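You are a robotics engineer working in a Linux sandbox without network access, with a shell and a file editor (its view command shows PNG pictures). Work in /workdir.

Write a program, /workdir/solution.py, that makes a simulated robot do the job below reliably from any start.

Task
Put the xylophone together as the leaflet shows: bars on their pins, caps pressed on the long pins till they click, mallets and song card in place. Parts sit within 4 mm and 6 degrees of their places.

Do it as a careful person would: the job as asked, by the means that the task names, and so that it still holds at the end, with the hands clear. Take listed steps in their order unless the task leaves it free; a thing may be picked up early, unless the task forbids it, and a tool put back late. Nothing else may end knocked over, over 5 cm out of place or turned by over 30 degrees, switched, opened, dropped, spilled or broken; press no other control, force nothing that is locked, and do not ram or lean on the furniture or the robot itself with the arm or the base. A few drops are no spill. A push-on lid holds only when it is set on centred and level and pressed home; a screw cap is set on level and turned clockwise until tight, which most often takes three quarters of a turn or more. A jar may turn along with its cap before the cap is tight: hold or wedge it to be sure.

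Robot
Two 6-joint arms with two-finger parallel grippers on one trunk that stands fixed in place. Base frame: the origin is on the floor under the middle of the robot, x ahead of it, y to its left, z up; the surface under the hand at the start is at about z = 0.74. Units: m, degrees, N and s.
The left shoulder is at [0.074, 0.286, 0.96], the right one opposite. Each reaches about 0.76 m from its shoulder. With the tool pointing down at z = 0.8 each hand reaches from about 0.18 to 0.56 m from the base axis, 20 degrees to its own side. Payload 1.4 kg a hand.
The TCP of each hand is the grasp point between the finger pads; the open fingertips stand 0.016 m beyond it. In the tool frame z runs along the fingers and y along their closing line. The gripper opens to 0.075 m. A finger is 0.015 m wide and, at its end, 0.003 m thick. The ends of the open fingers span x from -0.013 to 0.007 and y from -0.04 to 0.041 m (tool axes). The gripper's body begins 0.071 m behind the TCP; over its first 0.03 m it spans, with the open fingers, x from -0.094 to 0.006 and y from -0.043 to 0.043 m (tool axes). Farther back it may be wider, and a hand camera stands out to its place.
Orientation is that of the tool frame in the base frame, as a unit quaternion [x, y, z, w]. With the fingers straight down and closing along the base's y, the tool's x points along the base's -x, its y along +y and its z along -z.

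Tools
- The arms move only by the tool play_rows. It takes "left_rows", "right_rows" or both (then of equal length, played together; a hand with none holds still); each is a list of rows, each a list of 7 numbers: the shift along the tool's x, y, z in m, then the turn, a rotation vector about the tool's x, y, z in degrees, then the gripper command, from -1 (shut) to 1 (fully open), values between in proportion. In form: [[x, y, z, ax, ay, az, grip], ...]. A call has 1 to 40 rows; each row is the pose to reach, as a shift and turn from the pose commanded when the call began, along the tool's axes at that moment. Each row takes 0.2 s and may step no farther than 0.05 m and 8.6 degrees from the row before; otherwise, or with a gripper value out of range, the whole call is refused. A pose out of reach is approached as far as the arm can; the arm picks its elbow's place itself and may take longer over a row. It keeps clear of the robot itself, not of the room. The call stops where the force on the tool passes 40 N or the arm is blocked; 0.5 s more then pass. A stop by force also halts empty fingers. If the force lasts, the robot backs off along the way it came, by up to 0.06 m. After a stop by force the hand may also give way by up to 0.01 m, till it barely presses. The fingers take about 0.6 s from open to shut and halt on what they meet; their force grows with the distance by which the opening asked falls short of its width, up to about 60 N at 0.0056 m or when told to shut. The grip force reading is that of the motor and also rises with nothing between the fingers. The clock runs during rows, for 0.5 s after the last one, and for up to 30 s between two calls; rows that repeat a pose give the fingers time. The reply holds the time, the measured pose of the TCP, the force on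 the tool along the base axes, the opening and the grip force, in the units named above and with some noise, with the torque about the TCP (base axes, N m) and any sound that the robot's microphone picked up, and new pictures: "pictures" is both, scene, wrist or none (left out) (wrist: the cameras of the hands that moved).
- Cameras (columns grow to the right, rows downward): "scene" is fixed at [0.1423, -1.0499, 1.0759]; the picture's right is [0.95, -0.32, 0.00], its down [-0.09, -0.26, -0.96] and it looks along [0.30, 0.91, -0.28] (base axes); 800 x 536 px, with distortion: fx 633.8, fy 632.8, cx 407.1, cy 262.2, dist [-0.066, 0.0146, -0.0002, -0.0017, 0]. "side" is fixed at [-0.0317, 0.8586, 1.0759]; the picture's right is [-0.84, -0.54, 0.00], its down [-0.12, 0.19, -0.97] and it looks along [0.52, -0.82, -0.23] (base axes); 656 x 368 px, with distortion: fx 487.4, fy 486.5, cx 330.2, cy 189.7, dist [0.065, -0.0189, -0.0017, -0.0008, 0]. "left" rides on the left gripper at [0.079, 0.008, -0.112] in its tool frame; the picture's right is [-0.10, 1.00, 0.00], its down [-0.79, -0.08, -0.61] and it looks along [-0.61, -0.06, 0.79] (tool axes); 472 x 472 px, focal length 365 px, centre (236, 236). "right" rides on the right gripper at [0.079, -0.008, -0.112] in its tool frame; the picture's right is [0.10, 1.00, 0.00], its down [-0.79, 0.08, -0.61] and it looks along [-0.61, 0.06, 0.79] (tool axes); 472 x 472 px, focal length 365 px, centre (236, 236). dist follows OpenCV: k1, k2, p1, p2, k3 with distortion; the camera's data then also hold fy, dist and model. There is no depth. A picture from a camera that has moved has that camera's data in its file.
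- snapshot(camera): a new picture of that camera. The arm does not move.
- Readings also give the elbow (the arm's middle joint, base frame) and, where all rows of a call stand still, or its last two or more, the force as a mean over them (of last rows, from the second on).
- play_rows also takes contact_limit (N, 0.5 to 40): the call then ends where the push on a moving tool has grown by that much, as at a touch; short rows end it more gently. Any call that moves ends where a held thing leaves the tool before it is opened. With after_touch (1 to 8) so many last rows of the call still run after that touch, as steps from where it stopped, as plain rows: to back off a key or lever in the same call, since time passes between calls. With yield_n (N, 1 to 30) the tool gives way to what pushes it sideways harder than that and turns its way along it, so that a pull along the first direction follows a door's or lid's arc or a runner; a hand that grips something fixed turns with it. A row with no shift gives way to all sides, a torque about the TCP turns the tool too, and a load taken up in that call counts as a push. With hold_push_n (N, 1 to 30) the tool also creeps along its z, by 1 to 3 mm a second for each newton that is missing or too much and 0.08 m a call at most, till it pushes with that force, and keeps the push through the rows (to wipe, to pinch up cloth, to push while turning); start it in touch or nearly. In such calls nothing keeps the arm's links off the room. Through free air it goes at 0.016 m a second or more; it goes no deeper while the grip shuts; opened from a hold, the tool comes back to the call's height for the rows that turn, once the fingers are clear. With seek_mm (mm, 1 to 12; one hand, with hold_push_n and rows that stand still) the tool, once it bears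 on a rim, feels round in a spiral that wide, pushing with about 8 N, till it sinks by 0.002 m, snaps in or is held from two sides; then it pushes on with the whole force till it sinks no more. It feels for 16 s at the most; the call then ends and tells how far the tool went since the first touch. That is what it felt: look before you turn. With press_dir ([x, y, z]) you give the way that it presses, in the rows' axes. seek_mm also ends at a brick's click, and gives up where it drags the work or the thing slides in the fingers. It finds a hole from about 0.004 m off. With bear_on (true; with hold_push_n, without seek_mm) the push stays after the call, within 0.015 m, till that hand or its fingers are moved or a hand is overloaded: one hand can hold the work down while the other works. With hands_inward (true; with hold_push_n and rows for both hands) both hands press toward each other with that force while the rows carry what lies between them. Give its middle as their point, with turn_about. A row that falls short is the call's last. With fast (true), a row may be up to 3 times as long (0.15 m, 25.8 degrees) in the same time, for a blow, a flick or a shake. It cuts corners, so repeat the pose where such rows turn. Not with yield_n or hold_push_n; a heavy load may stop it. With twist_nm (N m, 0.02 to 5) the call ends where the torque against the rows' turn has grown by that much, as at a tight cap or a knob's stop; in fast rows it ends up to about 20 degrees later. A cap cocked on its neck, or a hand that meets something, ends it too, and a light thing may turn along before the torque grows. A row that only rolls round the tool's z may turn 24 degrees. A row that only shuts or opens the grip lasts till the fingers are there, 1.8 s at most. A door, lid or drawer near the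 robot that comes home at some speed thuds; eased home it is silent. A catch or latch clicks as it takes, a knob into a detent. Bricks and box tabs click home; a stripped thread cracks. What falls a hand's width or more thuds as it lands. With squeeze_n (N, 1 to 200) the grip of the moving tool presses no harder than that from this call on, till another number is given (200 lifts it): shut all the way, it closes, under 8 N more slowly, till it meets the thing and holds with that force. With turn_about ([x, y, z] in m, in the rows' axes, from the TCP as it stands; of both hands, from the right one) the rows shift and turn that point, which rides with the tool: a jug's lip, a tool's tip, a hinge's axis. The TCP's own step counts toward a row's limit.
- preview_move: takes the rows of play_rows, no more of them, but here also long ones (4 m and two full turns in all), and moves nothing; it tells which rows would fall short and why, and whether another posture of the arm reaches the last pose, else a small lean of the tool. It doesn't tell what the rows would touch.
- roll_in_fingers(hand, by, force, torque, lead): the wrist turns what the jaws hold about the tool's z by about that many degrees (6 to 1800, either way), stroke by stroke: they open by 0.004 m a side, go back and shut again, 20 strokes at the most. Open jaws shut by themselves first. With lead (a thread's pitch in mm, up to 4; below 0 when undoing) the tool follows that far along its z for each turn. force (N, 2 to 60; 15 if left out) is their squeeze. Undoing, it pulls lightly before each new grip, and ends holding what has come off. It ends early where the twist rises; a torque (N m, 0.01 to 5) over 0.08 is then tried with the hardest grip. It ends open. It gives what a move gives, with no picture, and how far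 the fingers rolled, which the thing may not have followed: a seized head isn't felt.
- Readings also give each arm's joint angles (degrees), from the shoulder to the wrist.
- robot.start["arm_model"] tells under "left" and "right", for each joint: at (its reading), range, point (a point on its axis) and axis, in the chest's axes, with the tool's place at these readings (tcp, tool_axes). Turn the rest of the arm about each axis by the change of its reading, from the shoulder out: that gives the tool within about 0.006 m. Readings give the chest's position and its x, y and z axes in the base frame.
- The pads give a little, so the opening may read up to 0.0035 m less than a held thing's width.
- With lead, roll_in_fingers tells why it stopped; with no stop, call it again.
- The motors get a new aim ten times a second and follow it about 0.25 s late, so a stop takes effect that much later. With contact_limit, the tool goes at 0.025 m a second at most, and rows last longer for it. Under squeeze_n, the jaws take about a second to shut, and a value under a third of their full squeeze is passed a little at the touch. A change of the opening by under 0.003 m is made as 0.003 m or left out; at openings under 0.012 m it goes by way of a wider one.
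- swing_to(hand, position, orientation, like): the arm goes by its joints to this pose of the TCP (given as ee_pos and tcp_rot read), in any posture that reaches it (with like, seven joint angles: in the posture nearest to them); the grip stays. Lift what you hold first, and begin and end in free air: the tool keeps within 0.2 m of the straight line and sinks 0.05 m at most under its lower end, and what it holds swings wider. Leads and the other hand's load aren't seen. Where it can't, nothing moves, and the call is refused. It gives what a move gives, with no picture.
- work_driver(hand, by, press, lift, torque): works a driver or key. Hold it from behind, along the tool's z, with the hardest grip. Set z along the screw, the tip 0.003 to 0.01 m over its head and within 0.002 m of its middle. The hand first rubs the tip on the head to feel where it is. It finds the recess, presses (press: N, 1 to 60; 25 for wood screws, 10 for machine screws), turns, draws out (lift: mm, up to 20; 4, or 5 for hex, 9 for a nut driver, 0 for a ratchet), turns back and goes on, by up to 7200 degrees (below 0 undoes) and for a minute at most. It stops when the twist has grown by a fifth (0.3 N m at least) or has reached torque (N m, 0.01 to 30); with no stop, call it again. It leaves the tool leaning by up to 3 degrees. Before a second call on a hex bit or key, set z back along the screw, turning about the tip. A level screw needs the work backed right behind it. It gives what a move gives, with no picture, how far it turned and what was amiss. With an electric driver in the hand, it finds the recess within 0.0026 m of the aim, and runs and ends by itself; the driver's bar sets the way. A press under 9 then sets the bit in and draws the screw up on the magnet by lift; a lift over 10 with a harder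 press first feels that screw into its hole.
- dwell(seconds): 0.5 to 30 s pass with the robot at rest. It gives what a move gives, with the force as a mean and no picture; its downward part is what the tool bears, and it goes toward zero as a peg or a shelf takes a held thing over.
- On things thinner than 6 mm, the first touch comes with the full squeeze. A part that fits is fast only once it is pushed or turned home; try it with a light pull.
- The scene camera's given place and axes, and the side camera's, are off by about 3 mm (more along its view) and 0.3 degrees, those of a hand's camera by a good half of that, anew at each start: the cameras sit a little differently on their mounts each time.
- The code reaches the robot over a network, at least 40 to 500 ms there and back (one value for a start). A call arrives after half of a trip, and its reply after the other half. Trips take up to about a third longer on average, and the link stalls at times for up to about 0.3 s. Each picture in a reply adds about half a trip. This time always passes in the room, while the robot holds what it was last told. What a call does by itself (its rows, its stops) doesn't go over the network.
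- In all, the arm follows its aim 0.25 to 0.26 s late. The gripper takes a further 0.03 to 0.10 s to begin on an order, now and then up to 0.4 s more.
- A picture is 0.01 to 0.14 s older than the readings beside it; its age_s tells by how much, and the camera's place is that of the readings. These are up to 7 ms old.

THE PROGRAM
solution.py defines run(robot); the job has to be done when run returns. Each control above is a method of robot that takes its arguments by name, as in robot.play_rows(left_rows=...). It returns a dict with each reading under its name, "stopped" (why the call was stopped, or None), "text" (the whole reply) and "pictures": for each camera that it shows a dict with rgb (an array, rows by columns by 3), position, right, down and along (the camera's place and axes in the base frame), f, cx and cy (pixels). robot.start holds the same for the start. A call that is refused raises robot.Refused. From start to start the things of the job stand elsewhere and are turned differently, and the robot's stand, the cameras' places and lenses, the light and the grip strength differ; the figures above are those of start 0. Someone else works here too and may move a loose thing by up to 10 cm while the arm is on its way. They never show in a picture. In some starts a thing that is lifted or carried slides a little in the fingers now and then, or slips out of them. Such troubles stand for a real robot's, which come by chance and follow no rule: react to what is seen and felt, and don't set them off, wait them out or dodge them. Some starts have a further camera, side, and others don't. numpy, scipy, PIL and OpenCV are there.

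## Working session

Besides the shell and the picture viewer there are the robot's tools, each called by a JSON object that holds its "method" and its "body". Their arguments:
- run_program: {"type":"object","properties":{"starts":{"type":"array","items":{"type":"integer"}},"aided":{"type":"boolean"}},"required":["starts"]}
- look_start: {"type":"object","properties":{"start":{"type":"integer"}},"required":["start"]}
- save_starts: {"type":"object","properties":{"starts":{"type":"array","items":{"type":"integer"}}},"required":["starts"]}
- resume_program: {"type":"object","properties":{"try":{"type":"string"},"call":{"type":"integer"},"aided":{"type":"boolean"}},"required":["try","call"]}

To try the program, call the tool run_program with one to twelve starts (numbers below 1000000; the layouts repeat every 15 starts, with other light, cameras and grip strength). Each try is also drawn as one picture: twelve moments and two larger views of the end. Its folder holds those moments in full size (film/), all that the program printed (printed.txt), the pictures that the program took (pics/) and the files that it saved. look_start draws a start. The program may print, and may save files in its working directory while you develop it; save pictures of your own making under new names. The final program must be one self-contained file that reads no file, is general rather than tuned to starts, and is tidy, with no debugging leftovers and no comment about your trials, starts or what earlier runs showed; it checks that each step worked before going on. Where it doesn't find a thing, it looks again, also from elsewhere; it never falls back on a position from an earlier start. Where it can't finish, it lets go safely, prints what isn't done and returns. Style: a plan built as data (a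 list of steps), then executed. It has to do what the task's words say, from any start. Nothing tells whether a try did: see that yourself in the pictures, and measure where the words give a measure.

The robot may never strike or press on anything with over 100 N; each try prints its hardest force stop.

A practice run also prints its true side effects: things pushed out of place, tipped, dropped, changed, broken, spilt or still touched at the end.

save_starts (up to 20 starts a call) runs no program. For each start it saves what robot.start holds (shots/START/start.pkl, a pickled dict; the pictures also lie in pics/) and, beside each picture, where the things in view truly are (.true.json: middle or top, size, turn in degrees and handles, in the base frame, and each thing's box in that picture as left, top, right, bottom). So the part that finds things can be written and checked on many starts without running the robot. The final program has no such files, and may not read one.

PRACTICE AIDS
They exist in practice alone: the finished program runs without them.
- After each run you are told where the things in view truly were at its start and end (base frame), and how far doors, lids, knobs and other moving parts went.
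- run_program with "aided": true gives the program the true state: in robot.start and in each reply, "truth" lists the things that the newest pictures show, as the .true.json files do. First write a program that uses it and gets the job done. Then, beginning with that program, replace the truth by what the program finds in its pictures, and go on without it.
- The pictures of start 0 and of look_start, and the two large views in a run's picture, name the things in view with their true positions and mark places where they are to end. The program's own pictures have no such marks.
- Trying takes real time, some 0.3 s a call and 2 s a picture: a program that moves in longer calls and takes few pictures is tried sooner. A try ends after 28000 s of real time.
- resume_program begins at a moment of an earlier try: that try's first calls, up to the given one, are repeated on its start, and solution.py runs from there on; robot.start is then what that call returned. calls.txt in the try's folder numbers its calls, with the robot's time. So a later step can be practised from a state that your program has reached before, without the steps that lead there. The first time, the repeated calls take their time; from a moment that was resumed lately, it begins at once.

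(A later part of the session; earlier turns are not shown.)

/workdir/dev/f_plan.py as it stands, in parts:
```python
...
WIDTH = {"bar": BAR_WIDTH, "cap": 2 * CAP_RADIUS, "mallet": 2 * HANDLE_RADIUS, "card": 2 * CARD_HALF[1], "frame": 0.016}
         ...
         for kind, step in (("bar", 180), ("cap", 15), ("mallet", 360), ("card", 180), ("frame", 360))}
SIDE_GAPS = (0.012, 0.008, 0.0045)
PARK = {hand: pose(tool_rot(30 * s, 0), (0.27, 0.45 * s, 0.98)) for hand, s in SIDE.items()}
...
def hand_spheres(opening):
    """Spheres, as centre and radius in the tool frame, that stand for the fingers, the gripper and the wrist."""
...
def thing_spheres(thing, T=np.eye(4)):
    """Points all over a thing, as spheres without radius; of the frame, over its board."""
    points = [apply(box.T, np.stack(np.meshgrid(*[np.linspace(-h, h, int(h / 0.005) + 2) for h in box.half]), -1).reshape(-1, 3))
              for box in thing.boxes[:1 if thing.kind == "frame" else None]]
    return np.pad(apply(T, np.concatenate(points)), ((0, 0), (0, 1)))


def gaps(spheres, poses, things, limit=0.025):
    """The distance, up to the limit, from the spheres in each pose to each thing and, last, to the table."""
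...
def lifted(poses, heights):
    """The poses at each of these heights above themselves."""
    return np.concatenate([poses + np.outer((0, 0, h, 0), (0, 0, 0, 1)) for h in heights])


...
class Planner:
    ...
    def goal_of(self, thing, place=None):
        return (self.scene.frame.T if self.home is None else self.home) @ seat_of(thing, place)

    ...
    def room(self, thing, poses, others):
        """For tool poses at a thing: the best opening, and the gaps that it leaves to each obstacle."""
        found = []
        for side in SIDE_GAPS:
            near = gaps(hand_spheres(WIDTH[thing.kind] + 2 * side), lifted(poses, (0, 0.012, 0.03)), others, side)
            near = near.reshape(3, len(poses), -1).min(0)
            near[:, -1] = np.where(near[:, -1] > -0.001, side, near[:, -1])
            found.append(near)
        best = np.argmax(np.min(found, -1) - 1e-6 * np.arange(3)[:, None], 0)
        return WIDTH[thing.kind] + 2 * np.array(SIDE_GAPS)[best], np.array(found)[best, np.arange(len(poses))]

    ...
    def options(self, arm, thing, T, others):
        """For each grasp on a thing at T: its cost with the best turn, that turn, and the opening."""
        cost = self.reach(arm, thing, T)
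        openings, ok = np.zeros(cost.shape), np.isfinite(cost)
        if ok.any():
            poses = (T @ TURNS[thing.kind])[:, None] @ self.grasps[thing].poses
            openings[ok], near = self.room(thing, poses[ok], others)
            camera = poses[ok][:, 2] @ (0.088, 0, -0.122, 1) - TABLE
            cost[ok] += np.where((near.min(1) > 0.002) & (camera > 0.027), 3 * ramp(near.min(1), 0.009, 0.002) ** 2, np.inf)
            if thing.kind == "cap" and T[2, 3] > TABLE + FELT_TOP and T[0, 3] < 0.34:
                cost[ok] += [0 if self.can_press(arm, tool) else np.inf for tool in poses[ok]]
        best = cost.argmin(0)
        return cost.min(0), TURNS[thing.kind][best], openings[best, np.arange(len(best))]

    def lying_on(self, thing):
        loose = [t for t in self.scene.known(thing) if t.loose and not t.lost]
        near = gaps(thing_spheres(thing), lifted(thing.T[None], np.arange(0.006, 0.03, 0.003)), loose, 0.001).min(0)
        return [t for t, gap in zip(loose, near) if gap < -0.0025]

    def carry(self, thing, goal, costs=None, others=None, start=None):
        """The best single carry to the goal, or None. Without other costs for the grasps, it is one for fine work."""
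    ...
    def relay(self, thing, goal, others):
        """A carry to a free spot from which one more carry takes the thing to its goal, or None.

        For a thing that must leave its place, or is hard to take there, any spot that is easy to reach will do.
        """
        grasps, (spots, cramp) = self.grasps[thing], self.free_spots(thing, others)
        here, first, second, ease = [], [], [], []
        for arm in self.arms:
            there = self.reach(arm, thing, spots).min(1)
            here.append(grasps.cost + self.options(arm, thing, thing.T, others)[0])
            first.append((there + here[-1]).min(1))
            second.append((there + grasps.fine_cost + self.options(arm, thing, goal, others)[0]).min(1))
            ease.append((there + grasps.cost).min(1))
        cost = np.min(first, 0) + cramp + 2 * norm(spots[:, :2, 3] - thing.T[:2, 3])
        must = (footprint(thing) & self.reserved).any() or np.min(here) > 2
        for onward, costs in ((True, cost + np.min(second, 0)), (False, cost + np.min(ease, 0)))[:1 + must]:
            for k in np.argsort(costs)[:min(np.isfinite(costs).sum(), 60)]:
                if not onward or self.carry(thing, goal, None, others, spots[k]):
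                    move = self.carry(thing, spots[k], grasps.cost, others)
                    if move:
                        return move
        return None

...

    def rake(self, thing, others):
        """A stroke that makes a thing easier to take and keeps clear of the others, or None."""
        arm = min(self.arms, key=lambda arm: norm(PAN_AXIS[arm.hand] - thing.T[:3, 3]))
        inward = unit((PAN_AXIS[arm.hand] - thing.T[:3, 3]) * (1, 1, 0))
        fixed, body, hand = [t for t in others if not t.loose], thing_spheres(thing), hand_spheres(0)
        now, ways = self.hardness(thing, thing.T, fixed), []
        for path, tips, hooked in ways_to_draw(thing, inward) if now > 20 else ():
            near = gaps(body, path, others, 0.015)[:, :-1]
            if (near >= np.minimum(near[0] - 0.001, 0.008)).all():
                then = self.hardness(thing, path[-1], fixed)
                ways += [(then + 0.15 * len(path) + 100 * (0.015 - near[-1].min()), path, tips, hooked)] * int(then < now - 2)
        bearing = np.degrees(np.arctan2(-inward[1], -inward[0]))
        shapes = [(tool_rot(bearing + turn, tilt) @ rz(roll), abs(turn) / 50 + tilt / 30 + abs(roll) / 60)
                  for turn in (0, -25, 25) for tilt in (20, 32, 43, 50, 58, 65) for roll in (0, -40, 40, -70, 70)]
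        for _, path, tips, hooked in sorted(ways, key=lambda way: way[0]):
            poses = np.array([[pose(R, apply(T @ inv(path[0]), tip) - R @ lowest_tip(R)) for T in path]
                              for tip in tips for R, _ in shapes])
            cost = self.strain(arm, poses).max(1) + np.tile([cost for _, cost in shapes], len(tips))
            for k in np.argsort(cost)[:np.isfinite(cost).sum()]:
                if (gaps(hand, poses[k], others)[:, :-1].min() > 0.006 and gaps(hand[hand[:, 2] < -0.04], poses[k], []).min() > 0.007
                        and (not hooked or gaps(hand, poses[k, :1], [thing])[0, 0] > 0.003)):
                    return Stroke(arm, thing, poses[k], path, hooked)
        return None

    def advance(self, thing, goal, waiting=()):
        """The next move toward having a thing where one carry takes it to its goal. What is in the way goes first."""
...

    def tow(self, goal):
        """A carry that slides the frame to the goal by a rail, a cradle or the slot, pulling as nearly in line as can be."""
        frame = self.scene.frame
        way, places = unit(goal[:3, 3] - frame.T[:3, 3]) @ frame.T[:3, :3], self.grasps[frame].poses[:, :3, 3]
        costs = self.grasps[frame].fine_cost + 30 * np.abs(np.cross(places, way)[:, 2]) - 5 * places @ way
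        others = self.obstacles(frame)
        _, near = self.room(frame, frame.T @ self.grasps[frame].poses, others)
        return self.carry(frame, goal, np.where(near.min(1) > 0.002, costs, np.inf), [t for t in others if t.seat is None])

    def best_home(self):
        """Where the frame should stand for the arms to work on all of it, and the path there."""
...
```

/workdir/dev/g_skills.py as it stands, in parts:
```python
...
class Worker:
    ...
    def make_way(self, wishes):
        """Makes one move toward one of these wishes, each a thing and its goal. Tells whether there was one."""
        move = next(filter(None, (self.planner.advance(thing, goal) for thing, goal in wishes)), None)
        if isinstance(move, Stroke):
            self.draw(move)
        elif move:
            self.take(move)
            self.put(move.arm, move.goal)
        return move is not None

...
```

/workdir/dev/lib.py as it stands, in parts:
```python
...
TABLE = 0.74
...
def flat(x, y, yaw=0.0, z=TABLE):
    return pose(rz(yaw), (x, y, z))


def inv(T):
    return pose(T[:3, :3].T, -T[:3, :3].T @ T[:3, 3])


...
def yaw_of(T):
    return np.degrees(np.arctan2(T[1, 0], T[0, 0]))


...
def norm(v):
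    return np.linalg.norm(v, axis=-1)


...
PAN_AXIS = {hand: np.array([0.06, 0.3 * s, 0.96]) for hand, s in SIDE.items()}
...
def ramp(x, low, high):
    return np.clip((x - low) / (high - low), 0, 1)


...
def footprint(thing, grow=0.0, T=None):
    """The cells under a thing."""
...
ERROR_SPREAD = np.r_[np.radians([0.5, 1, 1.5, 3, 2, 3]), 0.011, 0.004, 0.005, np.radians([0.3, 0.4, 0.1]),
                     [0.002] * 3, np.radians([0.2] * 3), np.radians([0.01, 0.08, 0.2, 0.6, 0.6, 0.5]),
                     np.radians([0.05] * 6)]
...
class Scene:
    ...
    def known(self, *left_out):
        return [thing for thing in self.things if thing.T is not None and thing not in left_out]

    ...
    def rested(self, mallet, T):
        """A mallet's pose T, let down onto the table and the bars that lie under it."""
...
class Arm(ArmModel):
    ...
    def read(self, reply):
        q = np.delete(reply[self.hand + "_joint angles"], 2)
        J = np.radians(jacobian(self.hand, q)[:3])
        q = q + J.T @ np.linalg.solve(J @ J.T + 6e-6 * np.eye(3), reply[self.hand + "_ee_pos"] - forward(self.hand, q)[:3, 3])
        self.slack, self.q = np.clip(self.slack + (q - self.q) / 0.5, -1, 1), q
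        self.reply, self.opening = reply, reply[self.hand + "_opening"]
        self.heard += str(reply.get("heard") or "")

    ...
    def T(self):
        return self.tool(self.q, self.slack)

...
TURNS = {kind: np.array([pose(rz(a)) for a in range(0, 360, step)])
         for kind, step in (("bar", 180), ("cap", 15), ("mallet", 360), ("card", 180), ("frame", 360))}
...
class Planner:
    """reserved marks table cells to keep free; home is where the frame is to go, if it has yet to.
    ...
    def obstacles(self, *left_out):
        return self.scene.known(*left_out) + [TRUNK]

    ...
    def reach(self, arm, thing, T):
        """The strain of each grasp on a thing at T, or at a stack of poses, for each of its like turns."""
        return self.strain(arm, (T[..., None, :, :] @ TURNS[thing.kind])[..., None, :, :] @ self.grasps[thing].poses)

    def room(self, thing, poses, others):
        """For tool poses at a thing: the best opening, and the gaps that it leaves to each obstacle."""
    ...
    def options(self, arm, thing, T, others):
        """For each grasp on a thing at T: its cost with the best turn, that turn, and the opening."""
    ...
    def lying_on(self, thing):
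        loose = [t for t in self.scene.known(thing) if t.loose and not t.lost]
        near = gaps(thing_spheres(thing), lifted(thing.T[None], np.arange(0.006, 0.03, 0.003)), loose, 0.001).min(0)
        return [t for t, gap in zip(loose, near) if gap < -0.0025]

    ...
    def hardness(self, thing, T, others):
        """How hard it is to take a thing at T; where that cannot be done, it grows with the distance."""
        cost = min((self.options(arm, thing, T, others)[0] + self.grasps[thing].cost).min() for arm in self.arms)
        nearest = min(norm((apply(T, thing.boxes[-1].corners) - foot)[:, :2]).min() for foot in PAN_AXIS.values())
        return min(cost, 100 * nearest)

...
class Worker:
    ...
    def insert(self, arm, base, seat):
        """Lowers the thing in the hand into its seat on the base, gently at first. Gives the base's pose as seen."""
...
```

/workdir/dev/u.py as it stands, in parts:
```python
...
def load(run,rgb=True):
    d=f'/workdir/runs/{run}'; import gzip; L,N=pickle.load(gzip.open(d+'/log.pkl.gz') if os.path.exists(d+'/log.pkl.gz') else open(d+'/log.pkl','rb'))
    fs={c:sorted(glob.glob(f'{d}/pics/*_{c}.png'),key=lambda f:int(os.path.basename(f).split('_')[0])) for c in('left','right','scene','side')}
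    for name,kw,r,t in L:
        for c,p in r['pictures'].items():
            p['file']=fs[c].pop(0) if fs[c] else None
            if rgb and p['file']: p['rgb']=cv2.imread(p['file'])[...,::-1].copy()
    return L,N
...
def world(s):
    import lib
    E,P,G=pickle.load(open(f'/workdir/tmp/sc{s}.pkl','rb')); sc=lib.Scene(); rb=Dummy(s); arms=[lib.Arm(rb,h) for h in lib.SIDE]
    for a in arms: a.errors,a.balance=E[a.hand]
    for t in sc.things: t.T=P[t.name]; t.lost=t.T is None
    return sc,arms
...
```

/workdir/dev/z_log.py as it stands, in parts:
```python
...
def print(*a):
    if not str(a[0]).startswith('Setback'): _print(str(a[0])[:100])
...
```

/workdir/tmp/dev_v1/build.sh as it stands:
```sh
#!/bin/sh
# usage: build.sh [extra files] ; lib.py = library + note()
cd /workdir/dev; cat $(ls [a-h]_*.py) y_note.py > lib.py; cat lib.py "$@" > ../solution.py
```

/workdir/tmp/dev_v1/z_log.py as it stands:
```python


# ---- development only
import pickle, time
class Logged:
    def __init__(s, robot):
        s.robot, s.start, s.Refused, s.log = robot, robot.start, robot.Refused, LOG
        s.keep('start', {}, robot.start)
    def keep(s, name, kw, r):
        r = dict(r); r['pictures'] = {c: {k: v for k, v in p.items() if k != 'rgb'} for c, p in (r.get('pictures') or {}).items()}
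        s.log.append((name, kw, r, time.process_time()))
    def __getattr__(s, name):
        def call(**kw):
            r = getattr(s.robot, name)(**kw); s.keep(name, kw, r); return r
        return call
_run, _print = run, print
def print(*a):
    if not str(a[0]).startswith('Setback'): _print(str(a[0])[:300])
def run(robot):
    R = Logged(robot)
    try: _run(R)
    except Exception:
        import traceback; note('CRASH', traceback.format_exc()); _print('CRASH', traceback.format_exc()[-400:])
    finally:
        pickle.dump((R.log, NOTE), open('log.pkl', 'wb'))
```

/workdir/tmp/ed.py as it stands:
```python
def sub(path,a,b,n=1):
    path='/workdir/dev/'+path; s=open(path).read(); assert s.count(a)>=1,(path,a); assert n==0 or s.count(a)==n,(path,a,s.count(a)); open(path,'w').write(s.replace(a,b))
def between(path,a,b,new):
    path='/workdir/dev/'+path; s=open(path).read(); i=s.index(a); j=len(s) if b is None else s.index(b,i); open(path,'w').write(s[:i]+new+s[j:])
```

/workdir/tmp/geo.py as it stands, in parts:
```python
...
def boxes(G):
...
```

```bash
cd /workdir; grep -v "held\|base\|line\|poise\|sight" /tmp/notes.txt | sed -n 1,24p | cut -c1-150; cat > tmp/p.sh <<'E'
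cd /workdir; (python3 tmp/t12.py 0 1 2 3 4 5 6 7 > tmp/o1.txt 2>&1 &  python3 tmp/t12.py 8 9 10 11 12 13 14 > tmp/o2.txt 2>&1; wait); cat tmp/o1.txt tmp/o2.txt | grep "STUCK\|LOOP\|Error" | sed -E 's/ (red0|oran1|yell2|gree3|teal4|blue5|purp6|pink7|cap[0-7]):/ /g'
E
sh tmp/p.sh
```

```text
46 missing []
46 HOME [0.5461 0.1319 0.7399] -92 [0.45 0.12 0.74]
46 GRASP green bar right [0.322  0.0125 0.74  ] tilt 0 cost 0.3 to [ 0.29  -0.125  0.74 ]
52 shut 0.024 [-0.1  0.1  0.   0.2  0.2 -0.1]
56 PUT green bar [ 1.   0.6  0.4  0.1 -0.1  0.3]
59 GRASP cap 2 left [0.3956 0.0994 0.7397] tilt 10 cost 0.0 to [0.44 0.4  0.74]
66 shut 0.0 [-0.1  0.2  0.   0.   0.2  0.2]
67 SETBACK bring the frame within reach the fingers missed the cap 2
71 found cap 2 [0.3956 0.0994 0.7397] 0 []
71 HOME [0.5461 0.1319 0.7399] -92 [0.45 0.12 0.74]
71 GRASP cap 2 left [0.3956 0.0994 0.7397] tilt 10 cost 0.0 to [0.44 0.4  0.74]
77 shut 0.015 [-0.5  0.8  0.1  0.1  0.2  0.1]
81 PUT cap 2 [ 1.4  0.4  0.7  0.2 -0.1  0.1]
84 GRASP frame left [0.5461 0.1319 0.7399] tilt 10 cost -0.0 to [0.45 0.12 0.74]
90 shut 0.016 [-0.5  0.9  0.1  0.1  0.2  0.1]
91 towed [-5.9542 -0.7398  0.    ] [-0.3 -0.4 -0.9 -0.1  0.1  0. ]
98 found frame [0.4496 0.1203 0.74  ] -92 []
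98 frame now [-0.3 -0.4 -0.   0.  -0.   0. ]
98 GRASP red bar left [0.32   0.4748 0.74  ] tilt 10 cost 0.0 to [0.4692 0.2597 0.7757]
105 shut 0.024 [-0.1 -0.   0.   0.1  0.2  0. ]
110 lowered [-2.1  0.2 17.   0.2  1.2  0.1]
111 TRY red bar (0, 0) 1.5 [-0.2  0.  14.9  0.2  0.   0.1]
112 TRY red bar (0, 0) 3 [ 0.3  0.1  0.5  0.1 -0.1  0.1]
115 SEATED red bar 50/0.90(1/1) [0. 0. 0. 0. 0. 0.]
9 [36s] home [0.55 0.13]->[0.45 0.12] (3s) relay(green bar r 0.3) relay(cap 2 l 0.0) tow left [ 0.03 -0.1 ] -0.0 l0.0/10 STUCK orange bar l0.1/10 l3.2/20 PRESS(teal bar n9 tilt65 l) HOOK(teal bar n7 tilt50 l) l4.5/30 relay(mallet 1 r 0.2) r2.2/20 l1.8/10 r1.9/20 l0.0/10 l0.0/10 l0.6/10 l0.3/10 r2.2/30 r1.4/30 relay(cap 1 l 2.2) l0.5/20 PRESS(cap 8 n9 tilt65 r) relay(cap 8 r 2.6) r0.4/20 mall0:r0.0/10 STUCK mallet 2 song0:l4.4/45
```

```bash
cd /workdir; cat > tmp/q.py <<'E'
import sys,time; sys.path.insert(0,'/workdir/dev')
from u import *; from lib import *
sc,arms=world(9); pl=Planner(sc,arms)
for t in sc.known(): print(t.name,t.T[:3,3].round(3),round(yaw_of(t.T)),end=' | ')
m=sc.mallets[1]; o=pl.obstacles(m); a=arms[1]
print(); print(pl.reach(a,m,m.T).min(0).reshape(-1,9).round(1)); print(pl.options(a,m,m.T,o)[0].reshape(-1,9).round(1))
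print(pl.hardness(m,m.T,[t for t in o if not t.loose]), [t.name for t in pl.lying_on(sc.bars[1])],[t.name for t in pl.lying_on(m)])
E
python3 tmp/q.py; python3 -c "
import cv2; a=cv2.imread('/workdir/tmp/top9.png'); cv2.imwrite('/workdir/tmp/a.png',a)"
```

```text
frame [0.546 0.132 0.74 ] -92 | red bar [0.32  0.475 0.74 ] 51 | orange bar [ 0.713 -0.159  0.74 ] 38 | yellow bar [0.549 0.343 0.74 ] 175 | green bar [0.322 0.012 0.74 ] 82 | teal bar [0.745 0.579 0.74 ] 104 | blue bar [ 0.539 -0.193  0.74 ] 160 | purple bar [0.522 0.505 0.74 ] 112 | pink bar [ 0.571 -0.098  0.74 ] 10 | mallet 1 [ 0.44  -0.194  0.757] -171 | mallet 2 [ 0.804 -0.116  0.757] 20 | card stand [0.542 0.636 0.74 ] 160 | song card [0.546 0.634 0.746] 160 | mallet rack [ 0.542 -0.313  0.74 ] -1 | leaflet [0.72  0.174 0.74 ] 6 | cap 1 [0.678 0.458 0.74 ] 0 | cap 2 [0.396 0.099 0.74 ] 0 | cap 3 [ 0.577 -0.383  0.74 ] 0 | cap 4 [ 0.429 -0.44   0.74 ] 0 | cap 5 [0.303 0.259 0.74 ] 0 | cap 6 [0.515 0.41  0.74 ] 0 | cap 7 [0.383 0.368 0.74 ] 0 | cap 8 [ 0.759 -0.078  0.74 ] 0 | 
[[inf inf inf inf inf inf inf inf inf]
 [inf inf inf inf inf inf inf inf inf]
 [inf inf inf inf inf inf inf inf inf]
 [inf inf inf inf inf inf inf inf 1.3]
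 [inf inf inf inf inf inf inf 1.5 0.2]
 [inf inf inf inf inf inf 1.2 0.  0. ]
 [inf inf inf inf inf inf inf inf inf]
 [inf inf inf inf inf inf inf inf inf]
 [inf inf inf inf inf inf inf inf inf]
 [inf inf inf inf inf inf inf inf inf]
 [inf inf inf inf inf inf inf inf inf]
 [inf inf inf inf inf inf inf inf inf]]
[[inf inf inf inf inf inf inf inf inf]
 [inf inf inf inf inf inf inf inf inf]
 [inf inf inf inf inf inf inf inf inf]
 [inf inf inf inf inf inf inf inf 3.2]
 [inf inf inf inf inf inf inf inf inf]
 [inf inf inf inf inf inf inf inf inf]
 [inf inf inf inf inf inf inf inf inf]
 [inf inf inf inf inf inf inf inf inf]
 [inf inf inf inf inf inf inf inf inf]
 [inf inf inf inf inf inf inf inf inf]
 [inf inf inf inf inf inf inf inf inf]
 [inf inf inf inf inf inf inf inf inf]]
3.0853534728335674 ['mallet 2'] []
```

View /workdir/tmp/a.png

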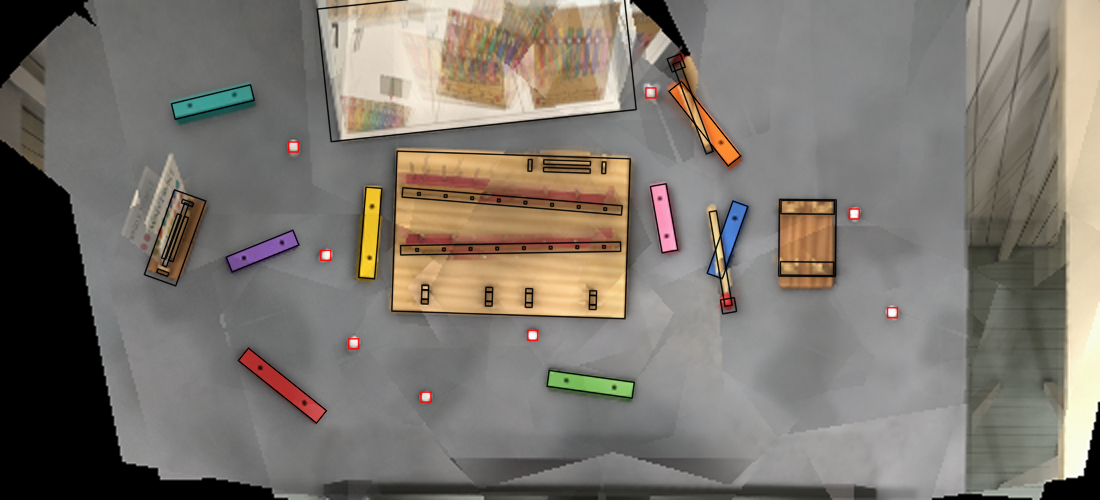

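```bash
cd /workdir; cat > tmp/e1.py <<'E'
import sys; sys.path.insert(0,'/workdir/tmp')
from ed import *
sub('f_plan.py','''        found = []
        for side in SIDE_GAPS:
            near = gaps(hand_spheres(WIDTH[thing.kind] + 2 * side), lifted(poses, (0, 0.012, 0.03)), others, side)''','''        found, heights = [], (0.0035 * (thing.kind == "mallet"), 0.012, 0.03)
        for side in SIDE_GAPS:
            near = gaps(hand_spheres(WIDTH[thing.kind] + 2 * side), lifted(poses, heights), others, side)''')
sub('f_plan.py','''        """For tool poses at a thing: the best opening, and the gaps that it leaves to each obstacle."""
''','''        """For tool poses at a thing: the best opening, and the gaps that it leaves to each obstacle.

        The fingertips may touch the table, or what a mallet lies on.
        """
''')
E
python3 tmp/e1.py; cd dev; ./build.sh z_log.py; cd ..
cat > tmp/mc.py <<'E'
import sys,time; sys.path.insert(0,'/workdir/dev')
from u import *; from lib import *
def setup(n,move=False):
    rng=np.random.default_rng(n); sc,arms=world(n%15); G=pickle.load(open(f'/workdir/tmp/sc{n%15}.pkl','rb'))[2]
    for a in arms: a.errors=a.errors.copy(); a.errors[:6]=ERROR_SPREAD[:6]*rng.standard_normal(6)*.8
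    D=flat(*rng.normal(0,.004,2),rng.normal(0,.2),0)
    for t in sc.known():
        J=flat(*rng.normal(0,.0008,2),rng.normal(0,.3),0)
        if t is not sc.card and t is not sc.stand: t.T=t.T@J
        t.T=D@t.T
    for m in sc.mallets: m.T=sc.rested(m,m.T)
    return rng,sc,arms,Planner(sc,arms)
def do(m,log,rng,sc):
    t=m.thing
    if isinstance(m,Stroke):
        log.append(f"{'HOOK' if m.hooked else 'PRESS'}({t.name})"); t.T=m.path[max(1,len(m.path)-1-rng.integers(3))]@flat(*rng.normal(0,.002,2),rng.normal(0,2),0)
    else:
        log.append(f"relay({t.name})"); t.T=m.goal@flat(*rng.normal(0,.001,2),rng.normal(0,.5),0)
    if t.kind=='mallet': t.T=sc.rested(t,t.T)
def settle(sc,pl,log,rng):
    path=pl.best_home()
    if len(path)==1: return False
    pl.home=path[-1]; way=pl.reserved=np.any([footprint(sc.frame,0.018,T) for T in path],0)
    for _ in range(20):
        lying=[t for t in sc.known() if t.loose and (footprint(t)&way&~footprint(sc.frame,0.018)).any()]
        m=next(filter(None,(pl.advance(t,pl.goal_of(t)) for t in lying)),None)
        if not m: break
        do(m,log,rng,sc)
    pl.home=None; pl.reserved=np.zeros_like(way)
    m=not lying and pl.tow(path[-1])
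    if not m: log.append('STUCK tow '+str([t.name for t in lying])); return False
    log.append(f'tow{path[-1][:2,3].round(2)}'); sc.place(sc.frame,path[-1]@flat(*rng.normal(0,.003,2),rng.normal(0,1),0)); return True
def job(n):
    rng,sc,arms,pl=setup(n); log=[]; settle(sc,pl,log,rng)
    for things,place in [([b],b.index) for b in sc.bars]+[(sc.caps,i) for i in range(8)]+[(sc.mallets,i) for i in range(2)]+[([sc.card],0)]:
        for _ in range(13):
            free=[t for t in things if t.seat is None]
            ms=[m for m in (pl.carry(t,pl.goal_of(t,place)) for t in free if not pl.lying_on(t)) if m]
            if ms:
                m=min(ms,key=lambda m:m.cost); m.thing.T=m.goal; m.thing.seat=inv(sc.frame.T)@m.goal; break
            m=next(filter(None,(pl.advance(t,pl.goal_of(t,place)) for t in free)),None)
            if m: do(m,log,rng,sc)
            elif not settle(sc,pl,log,rng): log.append(f'STUCK {free[0].name}@{place} {free[0].T[:2,3].round(3)}'); return log,sc,pl,free[0],place
        else: log.append('LOOP '+free[0].name); return log,sc,pl,free[0],place
    return log,sc,pl,None,None
if __name__=='__main__':
    for n in map(int,sys.argv[1:]):
        t0=time.time(); log=job(n)[0]; print(n,n%15,f'[{time.time()-t0:.0f}s]',' '.join(log),flush=True)
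E
cat > tmp/mc.sh <<'E'
cd /workdir; export OMP_NUM_THREADS=1 OPENBLAS_NUM_THREADS=1; (python3 tmp/mc.py $(seq $1 2 $2) > tmp/o1.txt 2>&1 &  python3 tmp/mc.py $(seq $(($1+1)) 2 $2) > tmp/o2.txt 2>&1; wait); cat tmp/o1.txt tmp/o2.txt | grep -c .;  cat tmp/o1.txt tmp/o2.txt | grep "STUCK\|LOOP\|Error\|File"
E
sh tmp/mc.sh 0 59
```

```text
60
8 8 [4s] relay(cap 7) tow[0.39 0.1 ] STUCK orange bar@1 [ 0.67  -0.268]
38 8 [5s] relay(pink bar) relay(cap 7) tow[0.37 0.06] STUCK orange bar@1 [ 0.665 -0.274]
29 14 [13s] relay(pink bar) relay(cap 7) tow[ 0.37 -0.  ] relay(blue bar) relay(green bar) STUCK orange bar@1 [ 0.6   -0.588]
```

```bash
cd /workdir; cat > tmp/q.py <<'E'
import sys; sys.path.insert(0,'/workdir/tmp')
from mc import *
for n in map(int,sys.argv[1:]):
    log,sc,pl,t,place=job(n); print(n,log)
    for m in [t]+pl.lying_on(t):
        o=pl.obstacles(m); a=min(pl.arms,key=lambda a:norm(PAN_AXIS[a.hand]-m.T[:3,3]))
        print(m.name,m.T[:3,3],round(yaw_of(m.T)),'hard',pl.hardness(m,m.T,[x for x in o if not x.loose]))
        r=pl.reach(a,m,m.T).min(0); c=pl.options(a,m,m.T,o)[0]
        for k in np.flatnonzero(np.isfinite(r)):
            j=pl.reach(a,m,m.T)[:,k].argmin(); P=(m.T@TURNS[m.kind][j]@pl.grasps[m].poses[k])[None]; op,near=pl.room(m,P,o)
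            print('  ',k//9,k%9,r[k].round(1),c[k].round(1),([x.name for x in o]+['table'])[near[0].argmin()],(near.min()*1e3).round(1),'cam',(1e3*(P[0,2]@(0.088,0,-0.122,1)-TABLE)).round())
E
python3 tmp/q.py 8 38 29; python3 -c "
import cv2,numpy as np; a=np.vstack([cv2.imread(f'/workdir/tmp/top{s}.png')[:420,500:] for s in (8,14)]); cv2.imwrite('/workdir/tmp/a.png',a)"
```

```text
8 ['relay(cap 7)', 'tow[0.39 0.1 ]', 'STUCK orange bar@1 [ 0.67  -0.268]']
orange bar [ 0.6697 -0.2677  0.7401] -2 hard 1.1484893486731191
   0 5 1.5 inf mallet 2 -3.2 cam 80.0
   0 6 0.0 inf mallet 2 -4.6 cam 60.0
   0 7 0.0 inf mallet 2 -4.6 cam 41.0
   0 8 0.0 inf mallet 2 -4.4 cam 25.0
   1 5 0.2 2.9 mallet 2 2.4 cam 80.0
   1 6 0.0 1.5 mallet 2 4.0 cam 60.0
   1 7 0.0 1.1 mallet 2 4.7 cam 41.0
   1 8 0.0 inf mallet 2 5.0 cam 25.0
   2 6 0.6 inf mallet 2 0.3 cam 60.0
   2 7 0.0 inf mallet 2 -1.1 cam 41.0
   2 8 0.0 inf mallet 2 -2.5 cam 25.0
   3 4 1.6 1.6 blue bar 8.8 cam 103.0
   3 5 0.0 0.1 frame 8.0 cam 80.0
   3 6 0.0 0.1 frame 8.0 cam 60.0
   3 7 0.0 0.9 mallet 1 5.3 cam 41.0
   3 8 0.0 inf mallet 1 -6.5 cam 25.0
   4 7 0.3 0.6 mallet 2 6.9 cam 41.0
   4 8 0.0 inf mallet 2 4.8 cam 25.0
   5 4 0.3 0.3 frame 8.0 cam 103.0
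   5 5 0.0 0.1 frame 8.0 cam 80.0
   5 6 0.0 0.1 frame 8.0 cam 60.0
   5 7 0.0 inf mallet 1 1.4 cam 41.0
   5 8 0.0 inf mallet 1 -15.0 cam 25.0
   6 7 1.8 1.8 frame 12.0 cam 41.0
   6 8 0.3 inf frame 12.0 cam 25.0
mallet 2 [ 0.6669 -0.2555  0.7505] -132 hard 5.324025925201809
   6 7 2.5 2.9 mallet rack 6.4 cam 50.0
   6 8 0.9 inf mallet rack -9.9 cam 34.0
   7 8 1.7 inf mallet rack -9.4 cam 33.0
38 ['relay(pink bar)', 'relay(cap 7)', 'tow[0.37 0.06]', 'STUCK orange bar@1 [ 0.665 -0.274]']
orange bar [ 0.6647 -0.2736  0.7401] -2 hard 1.0086411481770214
   0 5 0.9 inf mallet 2 -3.2 cam 80.0
   0 6 0.0 inf mallet 2 -4.6 cam 60.0
   0 7 0.0 inf mallet 2 -4.6 cam 41.0
   0 8 0.0 inf mallet 2 -4.6 cam 25.0
   1 5 0.1 2.6 mallet 2 2.5 cam 80.0
   1 6 0.0 1.4 mallet 2 4.2 cam 60.0
   1 7 0.0 1.1 mallet 2 4.9 cam 41.0
   1 8 0.0 inf mallet 1 4.0 cam 25.0
   2 6 0.3 inf mallet 2 0.3 cam 60.0
   2 7 0.0 inf mallet 2 -1.2 cam 41.0
   2 8 0.0 inf mallet 2 -2.5 cam 25.0
   3 4 0.9 1.0 frame 8.0 cam 103.0
   3 5 0.0 0.1 frame 8.0 cam 80.0
   3 6 0.0 0.1 blue bar 7.7 cam 60.0
   3 7 0.0 1.3 mallet 1 4.3 cam 41.0
   3 8 0.0 inf mallet 1 -8.2 cam 25.0
   4 6 1.9 2.0 frame 8.0 cam 60.0
   4 7 0.1 0.4 mallet 2 6.7 cam 41.0
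   4 8 0.0 inf mallet 2 4.5 cam 25.0
   5 4 0.1 0.1 frame 8.0 cam 103.0
   5 5 0.0 0.1 frame 8.0 cam 80.0
   5 6 0.0 0.1 frame 8.0 cam 60.0
   5 7 0.0 inf mallet 1 1.2 cam 41.0
   5 8 0.0 inf mallet 1 -15.2 cam 25.0
   6 7 1.1 1.1 frame 12.0 cam 41.0
   6 8 0.1 inf frame 12.0 cam 25.0
mallet 2 [ 0.6625 -0.2611  0.7505] -133 hard 4.551123803979618
   6 7 1.8 2.2 mallet rack 6.4 cam 50.0
   6 8 0.7 inf mallet rack -9.9 cam 34.0
   7 8 1.2 inf mallet rack -8.3 cam 33.0
   8 8 2.3 inf mallet rack -0.9 cam 33.0
29 ['relay(pink bar)', 'relay(cap 7)', 'tow[ 0.37 -0.  ]', 'relay(blue bar)', 'relay(green bar)', 'STUCK orange bar@1 [ 0.6   -0.588]']
orange bar [ 0.5998 -0.588   0.74  ] 25 hard 4.322280445447624
   0 8 1.9 inf mallet 2 -1.1 cam 25.0
   1 7 2.3 inf mallet 2 -1.8 cam 41.0
   1 8 1.2 inf mallet 2 -1.8 cam 25.0
   2 8 3.3 inf mallet 2 -0.5 cam 25.0
   3 6 3.2 inf mallet 2 -2.4 cam 60.0
   3 7 1.4 inf mallet 2 -2.4 cam 41.0
   3 8 0.9 inf mallet 2 -2.4 cam 25.0
   5 6 1.9 inf mallet 2 -3.0 cam 60.0
   5 7 1.0 inf mallet 2 -3.0 cam 41.0
   5 8 0.7 inf mallet 2 -3.0 cam 25.0
```

View /workdir/tmp/a.png

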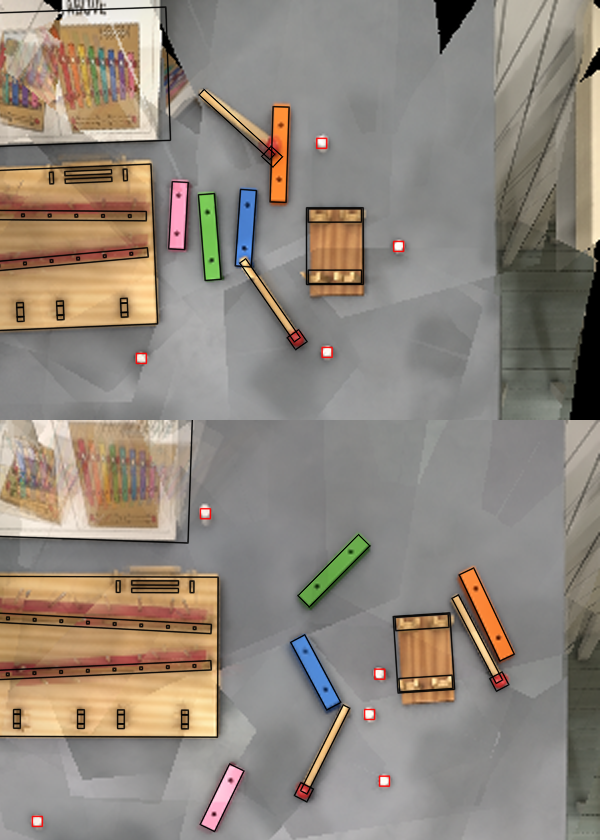

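```bash
cd /workdir; cat > tmp/e1.py <<'E'
import sys; sys.path.insert(0,'/workdir/tmp')
from ed import *
sub('f_plan.py','''            for k in np.argsort(costs)[:min(np.isfinite(costs).sum(), 60)]:
''','''            ranks = np.unique(np.geomspace(1, np.isfinite(costs).sum() + 1, 80).astype(int))[:-1] - 1
            for k in np.argsort(costs)[ranks]:
''')
E
python3 tmp/e1.py; cd dev; ./build.sh z_log.py; cd ..; python3 tmp/mc.py 8 38 29; sed -i 's/for m in \[t\]+pl.lying_on(t):/for m in [sc.mallets[1]]:/' tmp/q.py; python3 tmp/q.py 29
```

```text
8 8 [4s] relay(cap 7) tow[0.39 0.1 ] STUCK orange bar@1 [ 0.67  -0.268]
38 8 [5s] relay(pink bar) relay(cap 7) tow[0.37 0.06] STUCK orange bar@1 [ 0.665 -0.274]
29 14 [13s] relay(pink bar) relay(cap 7) tow[ 0.37 -0.  ] relay(blue bar) relay(green bar) STUCK orange bar@1 [ 0.6   -0.588]
29 ['relay(pink bar)', 'relay(cap 7)', 'tow[ 0.37 -0.  ]', 'relay(blue bar)', 'relay(green bar)', 'STUCK orange bar@1 [ 0.6   -0.588]']
mallet 2 [ 0.5    -0.6092  0.7505] -153 hard 2.286524343984054
   6 5 1.6 inf orange bar -0.6 cam 89.0
   6 6 0.6 inf orange bar -0.6 cam 69.0
   6 7 0.5 inf orange bar -0.6 cam 50.0
   6 8 0.5 inf orange bar -0.6 cam 34.0
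   7 5 2.7 inf orange bar -0.1 cam 88.0
   7 6 0.9 inf orange bar -0.1 cam 68.0
   7 7 0.5 inf orange bar -0.1 cam 50.0
   7 8 0.5 inf orange bar -0.1 cam 33.0
   8 6 1.4 inf orange bar 0.4 cam 68.0
   8 7 0.7 inf orange bar 0.4 cam 49.0
   8 8 0.5 inf orange bar 0.0 cam 33.0
   9 6 2.1 inf orange bar 0.3 cam 67.0
   9 7 0.9 inf orange bar -0.1 cam 49.0
   9 8 0.6 inf orange bar -0.3 cam 32.0
   10 7 1.4 inf orange bar 0.3 cam 48.0
   10 8 0.8 inf orange bar 0.3 cam 32.0
   11 8 1.5 inf orange bar 1.2 cam 31.0
```

```bash
cd /workdir; cat > tmp/q2.py <<'E'
import sys; sys.path.insert(0,'/workdir/tmp')
from mc import *
log,sc,pl,t,place=job(8); m=sc.mallets[1]; o=pl.obstacles(m); a=pl.arms[1]
print([x.name for x in pl.lying_on(t)],[x.name for x in pl.lying_on(m)])
print(pl.relay(m,pl.goal_of(m),o))
E
python3 tmp/q2.py
```

```text
['mallet 2'] ['orange bar']
<lib.Move object at 0x7f8efd64c730>
```

```bash
cd /workdir; cat > tmp/e1.py <<'E'
import sys; sys.path.insert(0,'/workdir/tmp')
from ed import *
sub('f_plan.py','SIDE_GAPS = (0.012, 0.008, 0.0045)','SIDE_GAPS = (0.012, 0.008, 0.0045, 0.003)')
sub('f_plan.py','''1e-6 * np.arange(3)[:, None]''','''1e-6 * np.arange(len(found))[:, None]''')
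sub('f_plan.py','''            cost[ok] += np.where((near.min(1) > 0.002) & (camera > 0.027), 3 * ramp(near.min(1), 0.009, 0.002) ** 2, np.inf)
''','''            fits = (near > [0.0005 if t.loose else 0.002 for t in others] + [0.002]).all(1) & (camera > 0.027)
            cost[ok] += np.where(fits, 5 * ramp(near.min(1), 0.009, 0) ** 2, np.inf)
''')
sub('f_plan.py','''        loose = [t for t in self.scene.known(thing) if t.loose and not t.lost]
''','''        def height(t):
            return (t.T @ t.boxes[-1].T)[2, 3]

        loose = [t for t in self.scene.known(thing) if t.loose and not t.lost and height(t) > height(thing)]
''')
sub('f_plan.py','''    def rake(self, thing, others):
        """A stroke that makes a thing easier to take and keeps clear of the others, or None."""''','''    def rake(self, thing, others, crowded=False):
        """A stroke that makes a thing easier to take and keeps clear of the others, or None.

        Loose things count as a hindrance to taking it only where it is crowded.
        """''')
sub('f_plan.py','''[t for t in others if not t.loose], thing_spheres(thing), hand_spheres(0)''','''[t for t in others if crowded or not t.loose], thing_spheres(thing), hand_spheres(0)''')
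sub('f_plan.py','''    def tow(self, goal):''','''    def loosen(self, thing, goal):
        """The last resort for a thing that others hem in: it is taken from under them, or they are drawn apart."""
        loose = [t for t in self.scene.known() if t.loose]
        near = gaps(thing_spheres(thing), thing.T[None], loose)[0, :-1]
        strokes = (self.rake(loose[k], self.obstacles(loose[k]), True) for k in np.argsort(near) if near[k] < 0.02)
        return thing.loose and self.relay(thing, goal, self.obstacles(thing)) or next(filter(None, strokes), None)

    def next_move(self, wishes):
        """A move toward one of these wishes, each a thing and its goal, or None."""
        moves = (plan(thing, goal) for plan in (self.advance, self.loosen) for thing, goal in wishes)
        return next(filter(None, moves), None)

    def tow(self, goal):''')
sub('g_skills.py','''next(filter(None, (self.planner.advance(thing, goal) for thing, goal in wishes)), None)''','self.planner.next_move(wishes)')
sub('g_skills.py','''Makes one move toward one of these wishes, each a thing and its goal. Tells''','''Makes one move toward one of these wishes. Tells''')
s=open('/workdir/tmp/mc.py').read()
s=s.replace("next(filter(None,(pl.advance(t,pl.goal_of(t)) for t in lying)),None)","pl.next_move([(t,pl.goal_of(t)) for t in lying])").replace("next(filter(None,(pl.advance(t,pl.goal_of(t,place)) for t in free)),None)","pl.next_move([(t,pl.goal_of(t,place)) for t in free])")
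open('/workdir/tmp/mc.py','w').write(s)
E
python3 tmp/e1.py; cd dev; ./build.sh z_log.py; cd ..; python3 tmp/mc.py 8 38 29;  python3 tmp/fake.py 9 0.01 | cut -c1-150 | sort | uniq -c
```

```text
8 8 [14s] relay(cap 7) tow[0.39 0.1 ] relay(mallet 2) relay(orange bar) relay(mallet 1) relay(cap 8)
38 8 [13s] relay(pink bar) relay(cap 7) tow[0.37 0.06] relay(mallet 2) relay(mallet 1) relay(cap 8)
29 14 [15s] relay(pink bar) relay(cap 7) tow[ 0.37 -0.  ] relay(mallet 2) relay(orange bar) relay(green bar) relay(cap 4) PRESS(cap 8) relay(cap 8)
      1 9 630 29
      1 Setback: the fingers missed the cap 2.
      1 Setback: the left arm was stopped: slipped.
      1 Setback: the right arm was stopped: slipped.
      1 The xylophone is put together.
```

```bash
cd /workdir; (python3 tmp/fake.py 11 0.04 > tmp/o1.txt 2>&1 &  python3 tmp/fake.py 2 0.04 > tmp/o2.txt 2>&1; wait); cut -c1-150 tmp/o1.txt | sed -E 's/(red|orange|yellow|green|teal|blue|purple|pink|left|right) //; s/cap [0-9]/cap/' | sort | uniq -c; cut -c1-150 tmp/o2.txt | sed -E 's/(red|orange|yellow|green|teal|blue|purple|pink|left|right) //; s/cap [0-9]/cap/' | sort | uniq -c
```

```text
      1 11 996 105
      1 Not done: bring the frame within reach; put the bar on its pins; put the orange bar on its pins; put the yellow bar on its pins; put the green bar
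      8 Setback: the bar is not where it was.
      1 Setback: there is no way to slide the frame.
      1 2 885 34
      7 Setback: the arm was stopped: slipped.
      1 Setback: the bar is not where it was.
      2 Setback: the cap is not where it was.
      6 Setback: the fingers missed the bar.
      2 Setback: the fingers missed the cap.
      3 Setback: the frame is not where it was.
      1 The xylophone is put together.
```

```bash
cd /workdir; python3 tmp/fake.py 11 0.04 >/dev/null; grep "STROKE\|GRASP\|SETB\|HOME" /tmp/notes.txt | sed -n 1,14p | cut -c1-150; python3 tmp/mc.py 11 26
```

```text
47 HOME [0.3558 0.0448 0.7399] 1 [0.41 0.08 0.74]
47 STROKE yellow bar left hook [0.5932 0.1954 0.7403] 85 -> [0.5581 0.1862 0.7403] 125
63 STROKE yellow bar left hook [0.5932 0.1954 0.7403] 85 -> [0.5581 0.1862 0.7403] 125
78 STROKE yellow bar left hook [0.5932 0.1954 0.7403] 85 -> [0.5581 0.1862 0.7403] 125
93 STROKE yellow bar left hook [0.5932 0.1954 0.7403] 85 -> [0.5581 0.1862 0.7403] 125
95 SETBACK bring the frame within reach the yellow bar is not where it was
99 HOME [0.3558 0.0448 0.7399] 1 [0.41 0.08 0.74]
99 STROKE yellow bar left hook [0.5932 0.1954 0.7403] 85 -> [0.5581 0.1862 0.7403] 125
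113 STROKE yellow bar left hook [0.5932 0.1954 0.7403] 85 -> [0.5581 0.1862 0.7403] 125
128 STROKE yellow bar left hook [0.5932 0.1954 0.7403] 85 -> [0.5581 0.1862 0.7403] 125
130 SETBACK bring the frame within reach the yellow bar is not where it was
135 HOME [0.3558 0.0448 0.7399] 1 [0.41 0.08 0.74]
135 STROKE yellow bar left hook [0.5932 0.1954 0.7403] 85 -> [0.5581 0.1862 0.7403] 125
148 STROKE yellow bar left hook [0.5932 0.1954 0.7403] 85 -> [0.5581 0.1862 0.7403] 125
11 11 [18s] HOOK(yellow bar) relay(yellow bar) tow[0.41 0.08] HOOK(orange bar) relay(mallet 1) relay(pink bar) relay(cap 3) relay(cap 8)
26 11 [18s] HOOK(yellow bar) relay(yellow bar) tow[0.41 0.08] HOOK(orange bar) relay(mallet 1) relay(pink bar) relay(cap 3) relay(cap 8)
```

```bash
cd /workdir; mkdir -p tmp/mclib; nohup sh tmp/mc.sh 60 209 > tmp/mc_out.txt 2>&1 &
```

```text
(no output)
```

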